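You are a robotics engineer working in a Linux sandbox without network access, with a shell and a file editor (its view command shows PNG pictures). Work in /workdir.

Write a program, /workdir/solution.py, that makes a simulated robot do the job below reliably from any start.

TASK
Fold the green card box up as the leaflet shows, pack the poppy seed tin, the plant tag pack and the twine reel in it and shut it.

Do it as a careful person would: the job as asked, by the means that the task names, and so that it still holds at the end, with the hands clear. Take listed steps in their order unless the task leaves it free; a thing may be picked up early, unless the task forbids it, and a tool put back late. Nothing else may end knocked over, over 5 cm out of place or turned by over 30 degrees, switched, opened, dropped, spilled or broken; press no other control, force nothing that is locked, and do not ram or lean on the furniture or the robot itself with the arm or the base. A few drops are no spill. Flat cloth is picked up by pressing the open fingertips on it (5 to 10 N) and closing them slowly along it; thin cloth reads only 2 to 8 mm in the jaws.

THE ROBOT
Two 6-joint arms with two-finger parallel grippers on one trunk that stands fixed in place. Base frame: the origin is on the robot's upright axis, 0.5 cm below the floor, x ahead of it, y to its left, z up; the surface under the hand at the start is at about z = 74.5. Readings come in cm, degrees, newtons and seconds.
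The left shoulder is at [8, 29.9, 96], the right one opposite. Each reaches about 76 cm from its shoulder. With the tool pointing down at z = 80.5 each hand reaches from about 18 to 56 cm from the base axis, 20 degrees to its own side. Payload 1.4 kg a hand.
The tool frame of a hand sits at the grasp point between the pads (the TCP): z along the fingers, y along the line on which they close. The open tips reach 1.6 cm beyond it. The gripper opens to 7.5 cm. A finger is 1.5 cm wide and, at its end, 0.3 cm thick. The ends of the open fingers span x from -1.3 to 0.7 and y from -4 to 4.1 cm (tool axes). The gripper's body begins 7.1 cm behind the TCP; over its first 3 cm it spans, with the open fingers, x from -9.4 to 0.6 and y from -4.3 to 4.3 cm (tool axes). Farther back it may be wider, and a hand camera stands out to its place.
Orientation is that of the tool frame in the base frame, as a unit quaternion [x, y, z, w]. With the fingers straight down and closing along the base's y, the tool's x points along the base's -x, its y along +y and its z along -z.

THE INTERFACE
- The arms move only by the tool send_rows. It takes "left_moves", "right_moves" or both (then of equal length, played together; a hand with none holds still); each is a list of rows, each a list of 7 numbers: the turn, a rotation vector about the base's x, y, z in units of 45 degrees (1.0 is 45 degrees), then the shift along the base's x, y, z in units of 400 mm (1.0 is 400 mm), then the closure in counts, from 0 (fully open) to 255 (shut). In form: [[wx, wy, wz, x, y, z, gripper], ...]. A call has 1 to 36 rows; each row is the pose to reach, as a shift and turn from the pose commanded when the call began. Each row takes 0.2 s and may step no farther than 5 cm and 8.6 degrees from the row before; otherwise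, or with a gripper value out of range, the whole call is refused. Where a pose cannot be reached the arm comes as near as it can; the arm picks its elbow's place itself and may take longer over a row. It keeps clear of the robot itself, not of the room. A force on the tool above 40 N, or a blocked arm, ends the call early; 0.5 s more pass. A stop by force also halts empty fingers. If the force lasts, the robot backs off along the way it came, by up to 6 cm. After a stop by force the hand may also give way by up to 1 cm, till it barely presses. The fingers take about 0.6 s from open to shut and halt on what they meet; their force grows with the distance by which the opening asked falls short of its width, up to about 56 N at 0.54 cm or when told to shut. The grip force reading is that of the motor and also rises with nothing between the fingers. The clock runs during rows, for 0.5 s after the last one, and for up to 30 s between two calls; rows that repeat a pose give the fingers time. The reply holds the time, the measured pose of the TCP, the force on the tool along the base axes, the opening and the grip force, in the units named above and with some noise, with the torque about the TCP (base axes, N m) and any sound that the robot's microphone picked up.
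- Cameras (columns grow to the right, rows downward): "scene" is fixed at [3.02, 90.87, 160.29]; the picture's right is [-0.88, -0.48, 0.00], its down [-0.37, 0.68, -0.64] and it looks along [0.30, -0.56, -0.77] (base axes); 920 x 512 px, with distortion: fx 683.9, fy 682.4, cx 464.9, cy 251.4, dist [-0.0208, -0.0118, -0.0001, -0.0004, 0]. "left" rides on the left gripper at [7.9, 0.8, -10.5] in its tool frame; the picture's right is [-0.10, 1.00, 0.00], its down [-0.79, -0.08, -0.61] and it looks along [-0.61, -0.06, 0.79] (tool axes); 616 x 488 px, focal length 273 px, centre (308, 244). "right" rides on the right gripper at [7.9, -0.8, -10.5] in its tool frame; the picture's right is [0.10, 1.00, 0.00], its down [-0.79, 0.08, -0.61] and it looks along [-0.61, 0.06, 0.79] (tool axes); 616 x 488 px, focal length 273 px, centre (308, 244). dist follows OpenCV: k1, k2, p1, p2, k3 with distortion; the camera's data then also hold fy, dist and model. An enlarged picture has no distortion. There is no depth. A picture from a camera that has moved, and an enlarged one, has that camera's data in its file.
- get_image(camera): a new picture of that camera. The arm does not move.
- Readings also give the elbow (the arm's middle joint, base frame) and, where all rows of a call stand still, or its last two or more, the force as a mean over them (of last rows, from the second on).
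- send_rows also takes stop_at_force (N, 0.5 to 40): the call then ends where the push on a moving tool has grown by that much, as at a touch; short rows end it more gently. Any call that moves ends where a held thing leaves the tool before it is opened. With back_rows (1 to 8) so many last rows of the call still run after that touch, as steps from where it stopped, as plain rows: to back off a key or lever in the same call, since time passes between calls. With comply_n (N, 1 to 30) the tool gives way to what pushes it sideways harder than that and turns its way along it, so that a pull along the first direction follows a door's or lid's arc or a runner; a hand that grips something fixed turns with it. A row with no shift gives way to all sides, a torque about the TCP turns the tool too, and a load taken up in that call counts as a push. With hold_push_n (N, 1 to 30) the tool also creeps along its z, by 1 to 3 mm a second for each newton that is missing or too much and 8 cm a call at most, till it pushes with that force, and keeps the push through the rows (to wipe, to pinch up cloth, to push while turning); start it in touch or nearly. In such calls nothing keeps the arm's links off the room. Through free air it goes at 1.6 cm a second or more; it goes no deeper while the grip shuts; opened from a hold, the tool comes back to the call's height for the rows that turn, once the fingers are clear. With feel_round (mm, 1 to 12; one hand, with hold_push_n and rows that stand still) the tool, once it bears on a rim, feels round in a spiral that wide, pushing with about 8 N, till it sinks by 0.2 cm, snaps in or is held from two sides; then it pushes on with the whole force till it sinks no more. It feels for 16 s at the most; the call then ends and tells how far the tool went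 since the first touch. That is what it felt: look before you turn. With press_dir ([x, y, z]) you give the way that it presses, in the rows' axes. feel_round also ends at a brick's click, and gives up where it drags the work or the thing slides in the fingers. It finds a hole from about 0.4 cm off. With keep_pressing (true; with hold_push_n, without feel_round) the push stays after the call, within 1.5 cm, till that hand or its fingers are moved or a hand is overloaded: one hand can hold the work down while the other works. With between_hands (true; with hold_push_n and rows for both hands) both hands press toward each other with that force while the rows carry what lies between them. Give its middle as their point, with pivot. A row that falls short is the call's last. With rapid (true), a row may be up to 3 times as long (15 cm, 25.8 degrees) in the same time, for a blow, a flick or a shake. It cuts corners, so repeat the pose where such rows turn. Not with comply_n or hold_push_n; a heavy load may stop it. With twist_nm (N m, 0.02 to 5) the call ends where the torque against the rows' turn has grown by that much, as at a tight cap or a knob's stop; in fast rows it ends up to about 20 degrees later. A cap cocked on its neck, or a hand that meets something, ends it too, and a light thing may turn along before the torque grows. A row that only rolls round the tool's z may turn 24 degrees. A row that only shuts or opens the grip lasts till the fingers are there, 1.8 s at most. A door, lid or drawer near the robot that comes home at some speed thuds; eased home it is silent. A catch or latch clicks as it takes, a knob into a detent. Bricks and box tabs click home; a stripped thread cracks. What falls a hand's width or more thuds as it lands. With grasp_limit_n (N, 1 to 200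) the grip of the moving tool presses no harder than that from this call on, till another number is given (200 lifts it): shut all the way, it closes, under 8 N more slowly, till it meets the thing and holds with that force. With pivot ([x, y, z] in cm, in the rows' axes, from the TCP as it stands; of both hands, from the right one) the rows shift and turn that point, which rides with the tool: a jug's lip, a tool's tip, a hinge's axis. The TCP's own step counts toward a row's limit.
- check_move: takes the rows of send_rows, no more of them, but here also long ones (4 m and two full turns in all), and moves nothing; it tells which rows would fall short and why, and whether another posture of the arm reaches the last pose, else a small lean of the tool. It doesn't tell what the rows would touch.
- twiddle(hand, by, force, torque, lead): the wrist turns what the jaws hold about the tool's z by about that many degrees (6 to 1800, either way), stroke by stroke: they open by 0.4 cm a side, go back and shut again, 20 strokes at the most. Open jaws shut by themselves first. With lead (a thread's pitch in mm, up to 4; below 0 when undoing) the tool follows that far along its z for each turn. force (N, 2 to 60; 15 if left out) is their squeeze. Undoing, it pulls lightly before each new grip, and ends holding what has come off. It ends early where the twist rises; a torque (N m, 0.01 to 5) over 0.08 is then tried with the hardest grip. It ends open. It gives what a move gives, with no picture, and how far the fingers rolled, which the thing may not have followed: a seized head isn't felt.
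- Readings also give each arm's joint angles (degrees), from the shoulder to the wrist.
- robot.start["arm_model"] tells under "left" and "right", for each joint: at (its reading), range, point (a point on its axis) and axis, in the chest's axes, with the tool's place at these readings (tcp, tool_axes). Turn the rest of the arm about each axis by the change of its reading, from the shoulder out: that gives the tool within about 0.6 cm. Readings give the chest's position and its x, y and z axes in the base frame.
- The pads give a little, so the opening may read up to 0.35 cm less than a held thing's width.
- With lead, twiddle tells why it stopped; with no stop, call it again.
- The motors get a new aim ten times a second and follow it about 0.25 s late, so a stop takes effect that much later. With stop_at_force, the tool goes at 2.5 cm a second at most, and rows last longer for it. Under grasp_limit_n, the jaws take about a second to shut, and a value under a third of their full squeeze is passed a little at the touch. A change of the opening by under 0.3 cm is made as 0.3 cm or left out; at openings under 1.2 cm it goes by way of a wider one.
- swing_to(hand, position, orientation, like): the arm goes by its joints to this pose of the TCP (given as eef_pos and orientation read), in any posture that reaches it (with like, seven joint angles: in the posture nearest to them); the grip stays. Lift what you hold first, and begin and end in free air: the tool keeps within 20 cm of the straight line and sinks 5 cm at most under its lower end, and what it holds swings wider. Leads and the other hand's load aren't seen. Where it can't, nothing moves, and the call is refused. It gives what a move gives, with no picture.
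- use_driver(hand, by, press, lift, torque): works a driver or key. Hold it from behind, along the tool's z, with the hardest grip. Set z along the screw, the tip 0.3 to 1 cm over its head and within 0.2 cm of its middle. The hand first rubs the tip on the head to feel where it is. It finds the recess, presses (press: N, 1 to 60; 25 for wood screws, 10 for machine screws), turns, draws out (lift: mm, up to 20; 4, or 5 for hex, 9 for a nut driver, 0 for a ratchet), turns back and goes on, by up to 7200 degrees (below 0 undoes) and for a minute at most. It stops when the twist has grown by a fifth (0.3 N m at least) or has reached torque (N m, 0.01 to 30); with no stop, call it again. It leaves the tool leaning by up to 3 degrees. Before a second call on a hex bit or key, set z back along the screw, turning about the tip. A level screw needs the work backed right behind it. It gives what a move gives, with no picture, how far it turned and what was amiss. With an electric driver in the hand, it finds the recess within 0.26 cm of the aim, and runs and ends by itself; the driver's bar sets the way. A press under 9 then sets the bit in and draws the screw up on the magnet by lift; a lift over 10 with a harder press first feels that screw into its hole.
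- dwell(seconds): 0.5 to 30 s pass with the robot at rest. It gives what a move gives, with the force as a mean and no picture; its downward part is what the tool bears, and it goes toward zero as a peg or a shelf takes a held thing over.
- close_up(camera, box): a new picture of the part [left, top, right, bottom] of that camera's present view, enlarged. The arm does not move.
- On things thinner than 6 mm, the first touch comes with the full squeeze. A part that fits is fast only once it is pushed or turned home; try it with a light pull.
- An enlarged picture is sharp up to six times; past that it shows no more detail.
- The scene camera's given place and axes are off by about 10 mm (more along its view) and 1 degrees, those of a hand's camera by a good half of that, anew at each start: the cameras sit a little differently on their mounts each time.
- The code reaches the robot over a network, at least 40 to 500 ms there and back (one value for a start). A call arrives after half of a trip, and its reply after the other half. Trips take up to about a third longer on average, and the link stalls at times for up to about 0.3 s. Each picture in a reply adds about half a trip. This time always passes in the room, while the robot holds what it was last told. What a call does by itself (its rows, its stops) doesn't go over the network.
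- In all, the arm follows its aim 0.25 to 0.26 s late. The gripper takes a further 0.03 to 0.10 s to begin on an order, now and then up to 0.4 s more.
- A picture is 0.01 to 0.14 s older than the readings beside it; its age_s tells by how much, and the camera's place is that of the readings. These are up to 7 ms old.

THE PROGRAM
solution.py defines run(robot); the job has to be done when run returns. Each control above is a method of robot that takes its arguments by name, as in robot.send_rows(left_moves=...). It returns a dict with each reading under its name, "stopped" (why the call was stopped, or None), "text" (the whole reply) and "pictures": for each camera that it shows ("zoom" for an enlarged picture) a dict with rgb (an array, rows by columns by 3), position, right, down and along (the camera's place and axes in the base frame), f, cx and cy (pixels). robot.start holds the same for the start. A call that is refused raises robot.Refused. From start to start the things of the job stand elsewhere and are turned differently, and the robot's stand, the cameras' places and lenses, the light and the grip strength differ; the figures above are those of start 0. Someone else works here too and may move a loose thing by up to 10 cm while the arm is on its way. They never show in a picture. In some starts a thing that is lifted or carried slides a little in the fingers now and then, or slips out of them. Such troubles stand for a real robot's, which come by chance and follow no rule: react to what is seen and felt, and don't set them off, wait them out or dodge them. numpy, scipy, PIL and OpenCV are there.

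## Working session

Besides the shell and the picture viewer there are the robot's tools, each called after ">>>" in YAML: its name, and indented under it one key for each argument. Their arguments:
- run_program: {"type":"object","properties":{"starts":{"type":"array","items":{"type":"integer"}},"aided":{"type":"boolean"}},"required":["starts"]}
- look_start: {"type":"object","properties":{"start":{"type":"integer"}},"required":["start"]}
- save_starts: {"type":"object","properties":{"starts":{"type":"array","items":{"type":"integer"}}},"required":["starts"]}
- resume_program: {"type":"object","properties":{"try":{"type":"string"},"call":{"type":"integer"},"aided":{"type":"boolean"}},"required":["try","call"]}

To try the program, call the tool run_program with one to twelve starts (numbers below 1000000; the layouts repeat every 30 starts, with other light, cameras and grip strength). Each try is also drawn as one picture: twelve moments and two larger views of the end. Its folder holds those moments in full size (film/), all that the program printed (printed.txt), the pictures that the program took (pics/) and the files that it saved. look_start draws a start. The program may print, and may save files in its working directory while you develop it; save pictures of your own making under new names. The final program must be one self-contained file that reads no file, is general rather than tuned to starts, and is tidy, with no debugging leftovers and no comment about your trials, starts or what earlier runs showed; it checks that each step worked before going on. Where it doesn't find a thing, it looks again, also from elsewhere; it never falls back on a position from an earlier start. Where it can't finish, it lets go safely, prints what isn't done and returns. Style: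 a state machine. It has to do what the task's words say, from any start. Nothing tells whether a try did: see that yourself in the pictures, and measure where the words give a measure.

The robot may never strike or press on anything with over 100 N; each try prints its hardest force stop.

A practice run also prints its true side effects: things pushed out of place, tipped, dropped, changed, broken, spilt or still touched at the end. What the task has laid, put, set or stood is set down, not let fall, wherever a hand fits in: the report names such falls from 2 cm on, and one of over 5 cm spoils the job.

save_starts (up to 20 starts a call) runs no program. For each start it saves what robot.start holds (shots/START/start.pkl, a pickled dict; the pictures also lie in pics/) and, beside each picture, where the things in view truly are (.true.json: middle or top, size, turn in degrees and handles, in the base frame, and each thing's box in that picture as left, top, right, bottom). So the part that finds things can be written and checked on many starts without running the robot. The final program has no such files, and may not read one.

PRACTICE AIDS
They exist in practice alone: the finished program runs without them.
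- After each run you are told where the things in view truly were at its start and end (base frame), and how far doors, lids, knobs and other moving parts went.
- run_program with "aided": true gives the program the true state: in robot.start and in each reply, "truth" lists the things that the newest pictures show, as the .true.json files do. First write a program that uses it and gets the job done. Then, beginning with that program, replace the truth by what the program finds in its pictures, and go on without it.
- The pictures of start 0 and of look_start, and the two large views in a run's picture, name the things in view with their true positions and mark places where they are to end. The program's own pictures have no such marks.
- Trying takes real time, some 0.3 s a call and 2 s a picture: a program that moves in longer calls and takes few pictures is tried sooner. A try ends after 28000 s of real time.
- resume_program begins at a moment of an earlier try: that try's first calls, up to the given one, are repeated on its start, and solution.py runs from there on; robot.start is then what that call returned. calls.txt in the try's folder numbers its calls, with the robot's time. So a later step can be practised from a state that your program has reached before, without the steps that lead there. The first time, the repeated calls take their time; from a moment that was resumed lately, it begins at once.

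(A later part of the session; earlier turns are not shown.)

>>> run_program:
  starts: [2,5,20,28,3,7]
  aided: true

```text
start 2: the program ran to its end; ended at 1275 s after 984 calls; force stops 0; side effects: none; picture: runs/084_start2/film.png
truly, at the start (base frame, cm): green card box middle [40.4, 12.1, 75.1], turned -95.0 degrees; poppy seed tin middle [23.1, -12.8, 76.2], turned -96.0 degrees; green card box inside top [40.6, 12.1, 75.2], turned -95.0 degrees; plant tag pack middle [31.8, -13.7, 76.3], turned -92.0 degrees; twine reel middle [40.4, -14.6, 76.3], turned -96.0 degrees; green card box front wall middle [31.4, 12.9, 75.1], turned to -0.0 degrees (shut 90.0, open 0.0); green card box wall top middle [28.7, 13.2, 75.1], turned to -0.0 degrees (shut 90.0, open 0.0); green card box inner wall middle [26.1, 13.4, 75.1], turned to 0.0 degrees (shut 90.0, open 0.0); green card box right front ear middle [30.1, 1.0, 75.1], turned to -0.0 degrees (shut 90.0, open 0.0); green card box right side middle [39.3, 0.1, 75.1], turned to 0.0 degrees (shut 90.0, open 0.0); goods tray middle [31.8, -13.7, 75.5], turned -96.0 degrees; green card box left front ear middle [32.3, 24.9, 75.1], turned to -0.0 degrees (shut 90.0, open 0.0); green card box left side middle [41.5, 24.1, 75.1], turned to 0.0 degrees (shut 90.0, open 0.0); green card box back wall middle [49.4, 11.3, 75.1], turned to -0.0 degrees (shut 90.0, open 0.0); green card box right back ear middle [48.2, -0.6, 75.1], turned to 0.0 degrees (shut 90.0, open 0.0); green card box left back ear middle [50.4, 23.2, 75.1], turned to 0.0 degrees (shut 90.0, open 0.0)
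truly, at the end (base frame, cm): green card box middle [37.1, 11.1, 75.1], turned -81.0 degrees; poppy seed tin middle [39.0, 15.9, 76.2], turned 19.0 degrees; green card box inside top [37.3, 11.1, 75.2], turned -81.0 degrees; plant tag pack middle [35.4, 11.6, 76.2], turned -81.0 degrees; twine reel middle [42.0, 6.9, 76.2], turned -170.0 degrees; goods tray middle [34.7, -14.1, 75.5], turned -96.0 degrees; green card box right side middle [38.7, 1.6, 77.5], turned to 89.9 degrees (shut 90.0, open 0.0); green card box left side middle [35.6, 20.6, 77.5], turned to 90.5 degrees (shut 90.0, open 0.0); green card box wall top middle [30.9, 10.1, 79.8], turned to 94.1 degrees (shut 90.0, open 0.0); green card box right back ear middle [44.7, 5.2, 77.4], turned to 85.1 degrees (shut 90.0, open 0.0); green card box front wall middle [30.5, 10.1, 77.5], turned to 89.4 degrees (shut 90.0, open 0.0); green card box inner wall middle [31.2, 10.2, 77.4], turned to 85.0 degrees (shut 90.0, open 0.0); green card box left back ear middle [42.2, 19.0, 77.4], turned to 90.5 degrees (shut 90.0, open 0.0); green card box right lid wing middle [56.0, 4.9, 77.6], turned to 91.8 degrees (shut 90.0, open 0.0); green card box back wall middle [46.0, 12.6, 75.3], turned to 4.4 degrees (shut 90.0, open 0.0); green card box left lid wing middle [53.2, 22.9, 77.6], turned to 94.2 degrees (shut 90.0, open 0.0)
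truly, parts that move: green card box front wall turns from 90 (shut) to 0 (open) degrees: -0 at the start, -0 to 90.6 on the way, 89.4 at the end; green card box wall top turns from 90 (shut) to 0 (open) degrees: -0 at the start, -0 to 98.3 on the way, 94.1 at the end; green card box inner wall turns from 90 (shut) to 0 (open) degrees: 0 at the start, 0 to 109 on the way, 85 at the end; green card box right front ear turns from 90 (shut) to 0 (open) degrees: -0 at the start, -8.9 to 114.6 on the way, 89.6 at the end; green card box right side turns from 90 (shut) to 0 (open) degrees: 0 at the start, 0 to 138.8 on the way, 89.9 at the end; green card box left front ear turns from 90 (shut) to 0 (open) degrees: -0 at the start, -15.7 to 129.1 on the way, 89.6 at the end; green card box left side turns from 90 (shut) to 0 (open) degrees: 0 at the start, 0 to 141.8 on the way, 90.5 at the end; green card box back wall turns from 90 (shut) to 0 (open) degrees: -0 at the start, -0.7 to 76.2 on the way, 4.4 at the end
FAIL shut_lid
END {'place_blank': 3, 'shut_lid': 6} shut_lid

start 5: the program ran to its end; ended at 802 s after 553 calls; force stops 0; side effects: none; picture: runs/084_start5/film.png
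truly, at the start (base frame, cm): green card box middle [47.1, 33.2, 74.5], turned 25.0 degrees; poppy seed tin middle [42.0, -1.9, 75.6], turned -87.0 degrees; green card box inside top [47.1, 33.4, 74.6], turned 25.0 degrees; plant tag pack middle [49.9, -1.5, 75.7], turned -83.0 degrees; twine reel middle [57.9, -1.1, 75.7], turned -87.0 degrees; moisture meter middle [34.6, -55.1, 91.3], turned 93.0 degrees; green card box left side middle [36.2, 28.1, 74.5], turned to 0.0 degrees (shut 90.0, open 0.0); green card box left front ear middle [40.2, 19.8, 74.5], turned to -0.0 degrees (shut 90.0, open 0.0); green card box left back ear middle [32.5, 36.3, 74.5], turned to 0.0 degrees (shut 90.0, open 0.0); green card box left lid wing middle [29.7, 44.7, 74.5], turned to 0.0 degrees (shut 90.0, open 0.0); green card box front wall middle [50.9, 25.1, 74.5], turned to -0.0 degrees (shut 90.0, open 0.0); green card box back wall middle [43.3, 41.4, 74.5], turned to -0.0 degrees (shut 90.0, open 0.0); green card box wall top middle [52.1, 22.6, 74.5], turned to -0.0 degrees (shut 90.0, open 0.0); green card box inner wall middle [53.2, 20.2, 74.5], turned to -0.0 degrees (shut 90.0, open 0.0); green card box lid middle [39.7, 49.1, 74.5], turned to -0.0 degrees (shut 90.0, open 0.0); green card box right side middle [58.0, 38.3, 74.5], turned to 0.0 degrees (shut 90.0, open 0.0)
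truly, at the end (base frame, cm): green card box middle [42.2, 20.1, 74.5], turned -90.0 degrees; poppy seed tin middle [42.0, -1.9, 75.6], turned -87.0 degrees; green card box inside top [42.4, 20.1, 74.6], turned -90.0 degrees; plant tag pack middle [49.9, -1.5, 75.7], turned -83.0 degrees; twine reel middle [57.9, -1.1, 75.7], turned -87.0 degrees; green card box right side middle [42.2, 10.5, 76.8], turned to 89.8 degrees (shut 90.0, open 0.0); goods tray middle [49.9, -1.5, 74.9], turned -87.0 degrees; green card box right front ear middle [35.9, 13.4, 76.8], turned to 89.6 degrees (shut 90.0, open 0.0); green card box wall top middle [35.9, 20.1, 79.1], turned to 94.9 degrees (shut 90.0, open 0.0); green card box right back ear middle [51.2, 10.4, 76.8], turned to -0.6 degrees (shut 90.0, open 0.0); green card box left side middle [42.3, 29.8, 76.8], turned to 89.8 degrees (shut 90.0, open 0.0); green card box front wall middle [35.6, 20.1, 76.8], turned to 89.4 degrees (shut 90.0, open 0.0); green card box inner wall middle [36.3, 20.1, 76.8], turned to 84.2 degrees (shut 90.0, open 0.0); green card box left back ear middle [51.2, 29.8, 76.8], turned to -0.4 degrees (shut 90.0, open 0.0); green card box right lid wing middle [60.0, 9.1, 74.5], turned to 0.1 degrees (shut 90.0, open 0.0); green card box back wall middle [51.3, 20.1, 74.5], turned to 0.1 degrees (shut 90.0, open 0.0)
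truly, parts that move: green card box left side turns from 90 (shut) to 0 (open) degrees: 0 at the start, -0.1 to 141.9 on the way, 89.8 at the end; green card box left front ear turns from 90 (shut) to 0 (open) degrees: -0 at the start, -16.9 to 127.4 on the way, 89.6 at the end; green card box left back ear turns from 90 (shut) to 0 (open) degrees: 0 at the start, -16.3 to 3.8 on the way, -0.4 at the end; green card box left lid wing turns from 90 (shut) to 0 (open) degrees: 0 at the start, 0 to 0.3 on the way, 0.2 at the end; green card box front wall turns from 90 (shut) to 0 (open) degrees: -0 at the start, -0.1 to 90.6 on the way, 89.4 at the end; green card box back wall turns from 90 (shut) to 0 (open) degrees: -0 at the start, -0.7 to 0.4 on the way, 0.1 at the end; green card box wall top turns from 90 (shut) to 0 (open) degrees: -0 at the start, -0 to 98.3 on the way, 94.9 at the end; green card box inner wall turns from 90 (shut) to 0 (open) degrees: -0 at the start, -0 to 104.6 on the way, 84.2 at the end
FAIL front_wall
END {'place_blank': 8, 'right_front_ear': 3, 'front_wall': 6} front_wall

start 20: the program ran to its end; ended at 1200 s after 944 calls; force stops 1, the hardest at 40 N; side effects: none; picture: runs/084_start20/film.png
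truly, at the start (base frame, cm): green card box middle [42.8, 18.6, 73.5], turned -98.0 degrees; poppy seed tin middle [27.1, -8.0, 74.7], turned -91.0 degrees; green card box inside top [43.0, 18.6, 73.7], turned -98.0 degrees; plant tag pack middle [35.6, -8.2, 74.6], turned -87.0 degrees; twine reel middle [44.1, -8.4, 74.8], turned -91.0 degrees; goods tray middle [35.6, -8.2, 74.0], turned -91.0 degrees; green card box inner wall middle [28.6, 20.6, 73.5], turned to 0.0 degrees (shut 90.0, open 0.0); green card box wall top middle [31.2, 20.2, 73.5], turned to -0.0 degrees (shut 90.0, open 0.0); green card box front wall middle [33.9, 19.9, 73.5], turned to -0.0 degrees (shut 90.0, open 0.0); green card box right front ear middle [32.0, 8.0, 73.5], turned to -0.0 degrees (shut 90.0, open 0.0); green card box right side middle [41.2, 6.7, 73.5], turned to 0.0 degrees (shut 90.0, open 0.0); green card box left front ear middle [35.3, 31.8, 73.5], turned to -0.0 degrees (shut 90.0, open 0.0); green card box right back ear middle [50.1, 5.5, 73.5], turned to 0.0 degrees (shut 90.0, open 0.0); green card box left side middle [44.5, 30.5, 73.5], turned to 0.0 degrees (shut 90.0, open 0.0); green card box back wall middle [51.8, 17.4, 73.5], turned to -0.0 degrees (shut 90.0, open 0.0); green card box right lid wing middle [59.0, 5.4, 73.5], turned to 0.0 degrees (shut 90.0, open 0.0)
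truly, at the end (base frame, cm): green card box middle [39.0, 12.3, 73.5], turned -89.0 degrees; poppy seed tin middle [42.4, 17.3, 74.6], turned 10.0 degrees; green card box inside top [39.2, 12.3, 73.7], turned -89.0 degrees; plant tag pack middle [38.3, 12.6, 74.5], turned -92.0 degrees; twine reel middle [41.7, 7.1, 74.7], turned -180.0 degrees; goods tray middle [39.0, -8.3, 74.0], turned -92.0 degrees; green card box right side middle [39.2, 2.6, 75.9], turned to 89.6 degrees (shut 90.0, open 0.0); green card box right front ear middle [32.8, 5.4, 75.9], turned to 89.6 degrees (shut 90.0, open 0.0); green card box right lid wing middle [51.2, 3.3, 81.5], turned to 88.1 degrees (shut 90.0, open 0.0); green card box wall top middle [32.6, 12.2, 78.2], turned to 93.6 degrees (shut 90.0, open 0.0); green card box left side middle [38.8, 22.0, 75.9], turned to 89.6 degrees (shut 90.0, open 0.0); green card box right back ear middle [45.5, 5.4, 75.9], turned to 89.4 degrees (shut 90.0, open 0.0); green card box front wall middle [32.3, 12.1, 75.9], turned to 89.4 degrees (shut 90.0, open 0.0); green card box left lid wing middle [50.8, 21.6, 81.5], turned to 94.0 degrees (shut 90.0, open 0.0); green card box left back ear middle [45.1, 19.5, 75.9], turned to 92.0 degrees (shut 90.0, open 0.0); green card box lid flap middle [53.2, 12.6, 87.3], turned to 78.8 degrees (shut 90.0, open 0.0)
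truly, parts that move: green card box inner wall turns from 90 (shut) to 0 (open) degrees: 0 at the start, 0 to 109.6 on the way, 85.5 at the end; green card box wall top turns from 90 (shut) to 0 (open) degrees: -0 at the start, -0 to 98.2 on the way, 93.6 at the end; green card box front wall turns from 90 (shut) to 0 (open) degrees: -0 at the start, -0 to 90.6 on the way, 89.4 at the end; green card box right front ear turns from 90 (shut) to 0 (open) degrees: -0 at the start, -9.3 to 114.3 on the way, 89.6 at the end; green card box right side turns from 90 (shut) to 0 (open) degrees: 0 at the start, 0 to 138.9 on the way, 89.6 at the end; green card box left front ear turns from 90 (shut) to 0 (open) degrees: -0 at the start, -10.4 to 133.5 on the way, 89.6 at the end; green card box right back ear turns from 90 (shut) to 0 (open) degrees: 0 at the start, -9.2 to 159.6 on the way, 89.4 at the end; green card box left side turns from 90 (shut) to 0 (open) degrees: 0 at the start, 0 to 139.5 on the way, 89.6 at the end
FAIL front_wall 299 Trouble('stopped in row 13 (right hand): the force on the tool passed its limit at 40 N (the readings are from after the stop); the commanded pose is now the measured one')
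FAIL shut_lid 694 Trouble('the flap has caught on the front wall')
FAIL shut_lid 857 Trouble('the card does not give way')
FAIL shut_lid
END {'place_blank': 3, 'front_wall': 3, 'recover': 3, 'shut_lid': 6} shut_lid

start 28: the program ran to its end; ended at 830 s after 616 calls; force stops 0; side effects: swap tray is still touched; swap tin is still touched; picture: runs/084_start28/film.png
truly, at the start (base frame, cm): green card box middle [40.0, 6.4, 75.0], turned -91.0 degrees; poppy seed tin middle [28.1, -20.3, 76.2], turned -92.0 degrees; green card box inside top [40.1, 6.4, 75.1], turned -91.0 degrees; plant tag pack middle [36.7, -20.7, 76.1], turned -88.0 degrees; twine reel middle [45.2, -21.0, 76.2], turned -92.0 degrees; green card box inner wall middle [25.6, 6.6, 75.0], turned to 0.0 degrees (shut 90.0, open 0.0); green card box wall top middle [28.3, 6.6, 75.0], turned to -0.0 degrees (shut 90.0, open 0.0); green card box front wall middle [30.9, 6.6, 75.0], turned to -0.0 degrees (shut 90.0, open 0.0); goods tray middle [36.7, -20.7, 75.4], turned -92.0 degrees; green card box left front ear middle [30.9, 18.6, 75.0], turned to -0.0 degrees (shut 90.0, open 0.0); green card box right front ear middle [30.6, -5.4, 75.0], turned to -0.0 degrees (shut 90.0, open 0.0); green card box left side middle [40.2, 18.4, 75.0], turned to 0.0 degrees (shut 90.0, open 0.0); green card box right side middle [39.8, -5.6, 75.0], turned to 0.0 degrees (shut 90.0, open 0.0); green card box back wall middle [49.0, 6.3, 75.0], turned to -0.0 degrees (shut 90.0, open 0.0); green card box left back ear middle [49.1, 18.3, 75.0], turned to 0.0 degrees (shut 90.0, open 0.0); green card box right back ear middle [48.8, -5.7, 75.0], turned to 0.0 degrees (shut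 90.0, open 0.0)
truly, at the end (base frame, cm): green card box middle [38.3, 8.6, 75.0], turned -93.0 degrees; poppy seed tin middle [28.5, -21.4, 76.2], turned -91.0 degrees; green card box inside top [38.5, 8.6, 75.1], turned -93.0 degrees; plant tag pack middle [37.1, -21.5, 76.1], turned -87.0 degrees; twine reel middle [45.6, -21.7, 76.2], turned -91.0 degrees; goods tray middle [37.1, -21.5, 75.4], turned -91.0 degrees; green card box right side middle [37.8, -1.0, 77.3], turned to 90.4 degrees (shut 90.0, open 0.0); green card box right back ear middle [44.2, 1.3, 77.3], turned to 91.2 degrees (shut 90.0, open 0.0); green card box front wall middle [31.7, 8.9, 77.3], turned to 89.4 degrees (shut 90.0, open 0.0); green card box wall top middle [32.0, 8.9, 79.7], turned to 93.3 degrees (shut 90.0, open 0.0); green card box right lid wing middle [53.3, -1.3, 82.0], turned to 92.1 degrees (shut 90.0, open 0.0); green card box back wall middle [47.0, 8.1, 76.2], turned to 30.4 degrees (shut 90.0, open 0.0); moisture meter middle [16.6, -72.6, 91.9], turned 88.0 degrees; green card box lid middle [54.4, 7.7, 80.4], turned to -1.0 degrees (shut 90.0, open 0.0); green card box left back ear middle [45.0, 15.2, 77.2], turned to 90.2 degrees (shut 90.0, open 0.0); green card box left side middle [38.8, 18.2, 77.3], turned to 91.4 degrees (shut 90.0, open 0.0)
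truly, parts that move: green card box inner wall turns from 90 (shut) to 0 (open) degrees: 0 at the start, 0 to 109.2 on the way, 85.8 at the end; green card box wall top turns from 90 (shut) to 0 (open) degrees: -0 at the start, -0 to 98.2 on the way, 93.3 at the end; green card box front wall turns from 90 (shut) to 0 (open) degrees: -0 at the start, -0 to 90.7 on the way, 89.4 at the end; green card box left front ear turns from 90 (shut) to 0 (open) degrees: -0 at the start, -5.5 to 122.5 on the way, 89.6 at the end; green card box right front ear turns from 90 (shut) to 0 (open) degrees: -0 at the start, -10 to 122.6 on the way, 89.6 at the end; green card box left side turns from 90 (shut) to 0 (open) degrees: 0 at the start, 0 to 137.1 on the way, 91.4 at the end; green card box right side turns from 90 (shut) to 0 (open) degrees: 0 at the start, 0 to 139.3 on the way, 90.4 at the end; green card box back wall turns from 90 (shut) to 0 (open) degrees: -0 at the start, -0.7 to 73.2 on the way, 30.4 at the end
FAIL pack_tin 560 Trouble('the way is not free: left hand would fall short: row 3, 4 (row 3: the arm would meet the other arm; short by 0.9 cm and 0.0 degrees; another posture of the arm reaches the last pose)')
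FAIL recover 567 Trouble('the way is not free: left hand would fall short: row 2, 3, 4, 5, 6 (row 2: the arm would meet the other arm; short by 2.3 cm and 1.0 degrees; another posture of the arm reaches the last pose)
FAIL recover 574 Trouble('the way is not free: left hand would fall short: row 7, 8, 9, 10 (row 7: the arm would meet the other arm; short by 0.3 cm and 0.0 degrees; no clear posture reaches the last pose from here; i
FAIL recover 581 Trouble('the way is not free: left hand would fall short: row 7, 8, 9, 10 (row 7: the arm would meet the other arm; short by 0.3 cm and 0.0 degrees; no clear posture reaches the last pose from here; i
FAIL recover 588 Trouble('the way is not free: left hand would fall short: row 7, 8, 9, 10 (row 7: the arm would meet the other arm; short by 0.3 cm and 0.0 degrees; no clear posture reaches the last pose from here; i
FAIL recover 595 Trouble('the way is not free: left hand would fall short: row 7, 8, 9, 10 (row 7: the arm would meet the other arm; short by 0.3 cm and 0.0 degrees; no clear posture reaches the last pose from here; i
FAIL recover 602 Trouble('the way is not free: left hand would fall short: row 7, 8, 9, 10 (row 7: the arm would meet the other arm; short by 0.3 cm and 0.0 degrees; no clear posture reaches the last pose from here; i
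FAIL recover 609 Trouble('the way is not free: left hand would fall short: row 7, 8, 9, 10 (row 7: the arm would meet the other arm; short by 0.3 cm and 0.0 degrees; no clear posture reaches the last pose from here; i
FAIL recover 616 Trouble('the way is not free: left hand would fall short: row 7, 8, 9, 10 (row 7: the arm would meet the other arm; short by 0.3 cm and 0.0 degrees; no clear posture reaches the last pose from here; i
FAIL recover
END {'place_blank': 3, 'recover': 9} recover

start 3: the program ran to its end; ended at 1599 s after 1016 calls; force stops 0; side effects: none; picture: runs/084_start3/film.png
truly, at the start (base frame, cm): green card box middle [39.2, 28.5, 75.0], turned -19.0 degrees; poppy seed tin middle [31.1, -6.5, 76.2], turned -93.0 degrees; green card box inside top [39.3, 28.7, 75.2], turned -19.0 degrees; plant tag pack middle [39.9, -7.1, 76.1], turned -89.0 degrees; twine reel middle [48.8, -7.6, 76.2], turned -93.0 degrees; moisture meter middle [18.8, -58.6, 91.9], turned 87.0 degrees; green card box inner wall middle [34.5, 14.9, 75.0], turned to -0.0 degrees (shut 90.0, open 0.0); green card box wall top middle [35.4, 17.4, 75.0], turned to -0.0 degrees (shut 90.0, open 0.0); green card box left front ear middle [24.9, 23.7, 75.0], turned to -0.0 degrees (shut 90.0, open 0.0); green card box front wall middle [36.3, 20.0, 75.0], turned to -0.0 degrees (shut 90.0, open 0.0); seedling tray middle [45.4, -64.5, 94.3], turned 87.0 degrees; green card box left side middle [27.9, 32.5, 75.0], turned to 0.0 degrees (shut 90.0, open 0.0); green card box right front ear middle [47.5, 15.8, 75.0], turned to -0.0 degrees (shut 90.0, open 0.0); green card box right side middle [50.6, 24.6, 75.0], turned to 0.0 degrees (shut 90.0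, open 0.0); green card box left back ear middle [30.8, 40.9, 75.0], turned to 0.0 degrees (shut 90.0, open 0.0); green card box back wall middle [42.2, 37.0, 75.0], turned to -0.0 degrees (shut 90.0, open 0.0)
truly, at the end (base frame, cm): green card box middle [35.9, 9.2, 75.0], turned -92.0 degrees; poppy seed tin middle [40.2, 13.5, 76.1], turned 12.0 degrees; green card box inside top [36.1, 9.2, 75.2], turned -92.0 degrees; plant tag pack middle [36.1, 8.9, 76.0], turned -88.0 degrees; twine reel middle [40.2, 4.0, 76.1], turned -177.0 degrees; green card box right side middle [35.7, -0.5, 77.4], turned to 89.8 degrees (shut 90.0, open 0.0); goods tray middle [44.0, -8.0, 75.5], turned -94.0 degrees; green card box wall top middle [29.6, 9.3, 79.7], turned to 94.9 degrees (shut 90.0, open 0.0); green card box right lid wing middle [47.9, -0.5, 83.0], turned to 86.0 degrees (shut 90.0, open 0.0); green card box left side middle [36.2, 18.8, 77.4], turned to 90.4 degrees (shut 90.0, open 0.0); green card box right back ear middle [42.3, 1.9, 77.4], turned to 83.8 degrees (shut 90.0, open 0.0); green card box front wall middle [29.3, 9.4, 77.4], turned to 89.4 degrees (shut 90.0, open 0.0); green card box inner wall middle [30.0, 9.3, 77.4], turned to 84.2 degrees (shut 90.0, open 0.0); green card box left lid wing middle [48.4, 17.9, 83.0], turned to 93.6 degrees (shut 90.0, open 0.0); green card box left back ear middle [42.6, 16.0, 77.4], turned to 87.5 degrees (shut 90.0, open 0.0); green card box lid flap middle [50.5, 8.7, 88.7], turned to 78.8 degrees (shut 90.0, open 0.0)
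truly, parts that move: green card box inner wall turns from 90 (shut) to 0 (open) degrees: -0 at the start, -0 to 107.5 on the way, 84.2 at the end; green card box wall top turns from 90 (shut) to 0 (open) degrees: -0 at the start, -0.1 to 98.3 on the way, 94.9 at the end; green card box left front ear turns from 90 (shut) to 0 (open) degrees: -0 at the start, -14.2 to 131.9 on the way, 89.6 at the end; green card box front wall turns from 90 (shut) to 0 (open) degrees: -0 at the start, -0 to 90.6 on the way, 89.4 at the end; green card box left side turns from 90 (shut) to 0 (open) degrees: 0 at the start, 0 to 141.3 on the way, 90.4 at the end; green card box right front ear turns from 90 (shut) to 0 (open) degrees: -0 at the start, -11.1 to 114.7 on the way, 89.6 at the end; green card box right side turns from 90 (shut) to 0 (open) degrees: 0 at the start, 0 to 139.8 on the way, 89.8 at the end; green card box left back ear turns from 90 (shut) to 0 (open) degrees: 0 at the start, -14.1 to 150.8 on the way, 87.5 at the end
FAIL shut_lid 750 Trouble('the flap has caught on the front wall')
FAIL shut_lid 927 Trouble('the card does not give way')
FAIL shut_lid
END {'place_blank': 7, 'shut_lid': 6, 'recover': 2} shut_lid

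start 7: the program ran to its end; ended at 902 s after 660 calls; force stops 0; side effects: none; picture: runs/084_start7/film.png
truly, at the start (base frame, cm): green card box middle [50.1, 26.8, 74.4], turned -94.0 degrees; poppy seed tin middle [41.1, -3.1, 75.6], turned -86.0 degrees; green card box inside top [50.3, 26.8, 74.5], turned -94.0 degrees; plant tag pack middle [49.0, -2.5, 75.5], turned -82.0 degrees; twine reel middle [56.9, -1.9, 75.7], turned -86.0 degrees; moisture meter middle [34.9, -56.4, 91.3], turned 94.0 degrees; green card box inner wall middle [35.8, 27.7, 74.4], turned to 0.0 degrees (shut 90.0, open 0.0); green card box wall top middle [38.4, 27.6, 74.4], turned to -0.0 degrees (shut 90.0, open 0.0); green card box front wall middle [41.1, 27.4, 74.4], turned to -0.0 degrees (shut 90.0, open 0.0); green card box right front ear middle [40.0, 15.4, 74.4], turned to -0.0 degrees (shut 90.0, open 0.0); copper watering jug middle [14.2, -64.3, 96.5], turned -66.0 degrees; green card box left front ear middle [41.7, 39.4, 74.4], turned to -0.0 degrees (shut 90.0, open 0.0); green card box right side middle [49.3, 14.8, 74.4], turned to 0.0 degrees (shut 90.0, open 0.0); green card box left side middle [50.9, 38.8, 74.4], turned to 0.0 degrees (shut 90.0, open 0.0); green card box back wall middle [59.1, 26.2, 74.4], turned to -0.0 degrees (shut 90.0, open 0.0); green card box right back ear middle [58.2, 14.2, 74.4], turned to 0.0 degrees (shut 90.0, open 0.0)
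truly, at the end (base frame, cm): green card box middle [37.7, 17.2, 74.4], turned -89.0 degrees; poppy seed tin middle [41.1, -3.1, 75.6], turned -86.0 degrees; green card box inside top [37.9, 17.2, 74.5], turned -89.0 degrees; plant tag pack middle [49.0, -2.5, 75.5], turned -82.0 degrees; twine reel middle [56.9, -1.9, 75.7], turned -86.0 degrees; green card box right side middle [37.8, 7.5, 76.8], turned to 89.3 degrees (shut 90.0, open 0.0); goods tray middle [49.0, -2.5, 74.8], turned -86.0 degrees; green card box right lid wing middle [53.0, 8.2, 81.8], turned to 92.6 degrees (shut 90.0, open 0.0); green card box right back ear middle [44.4, 10.2, 76.8], turned to 84.0 degrees (shut 90.0, open 0.0); moisture meter middle [34.9, -56.4, 91.3], turned 94.0 degrees; green card box wall top middle [31.4, 17.1, 79.1], turned to 88.9 degrees (shut 90.0, open 0.0); green card box front wall middle [31.1, 17.1, 76.8], turned to 89.4 degrees (shut 90.0, open 0.0); green card box back wall middle [46.4, 17.3, 75.7], turned to 32.4 degrees (shut 90.0, open 0.0); green card box lid middle [53.6, 17.3, 80.1], turned to -0.9 degrees (shut 90.0, open 0.0); green card box lid flap middle [58.2, 17.4, 85.1], turned to 78.6 degrees (shut 90.0, open 0.0); green card box left back ear middle [44.1, 24.2, 76.7], turned to 88.5 degrees (shut 90.0, open 0.0)
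truly, parts that move: green card box inner wall turns from 90 (shut) to 0 (open) degrees: 0 at the start, 0 to 110 on the way, 90.2 at the end; green card box wall top turns from 90 (shut) to 0 (open) degrees: -0 at the start, -0 to 98.5 on the way, 88.9 at the end; green card box front wall turns from 90 (shut) to 0 (open) degrees: -0 at the start, -0 to 90.6 on the way, 89.4 at the end; green card box right front ear turns from 90 (shut) to 0 (open) degrees: -0 at the start, -8.2 to 111.7 on the way, 89.6 at the end; green card box left front ear turns from 90 (shut) to 0 (open) degrees: -0 at the start, -23.8 to 125.1 on the way, 89.6 at the end; green card box right side turns from 90 (shut) to 0 (open) degrees: 0 at the start, 0 to 138.4 on the way, 89.3 at the end; green card box left side turns from 90 (shut) to 0 (open) degrees: 0 at the start, 0 to 144.7 on the way, 91.3 at the end; green card box back wall turns from 90 (shut) to 0 (open) degrees: -0 at the start, -0.8 to 76.6 on the way, 32.4 at the end
FAIL pack_tin 616 Trouble('a finger has come down on the poppy seed tin')
FAIL recover 631 Trouble('the way is not free: right hand would fall short: row 7, 8, 9, 10, 11 (row 7: the arm would meet the other arm; short by 1.4 cm and 2.0 degrees; no clear posture reaches the last pose from he
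FAIL recover 646 Trouble('the way is not free: right hand would fall short: row 7, 8, 9, 10, 11 (row 7: the arm would meet the other arm; short by 1.6 cm and 2.0 degrees; no clear posture reaches the last pose from he
FAIL recover 651 Trouble('the right hand cannot reach [ 29. -33. 108.]')
FAIL recover 656 Trouble('the right hand cannot reach [ 29. -33. 108.]')
FAIL recover 657 Trouble('the left hand cannot reach [40. -2. 94.]')
FAIL recover 658 Trouble('the left hand cannot reach [40. -2. 94.]')
FAIL recover 659 Trouble('the left hand cannot reach [40. -2. 94.]')
FAIL recover 660 Trouble('the left hand cannot reach [40. -2. 94.]')
FAIL recover
END {'place_blank': 4, 'recover': 9} recover
```

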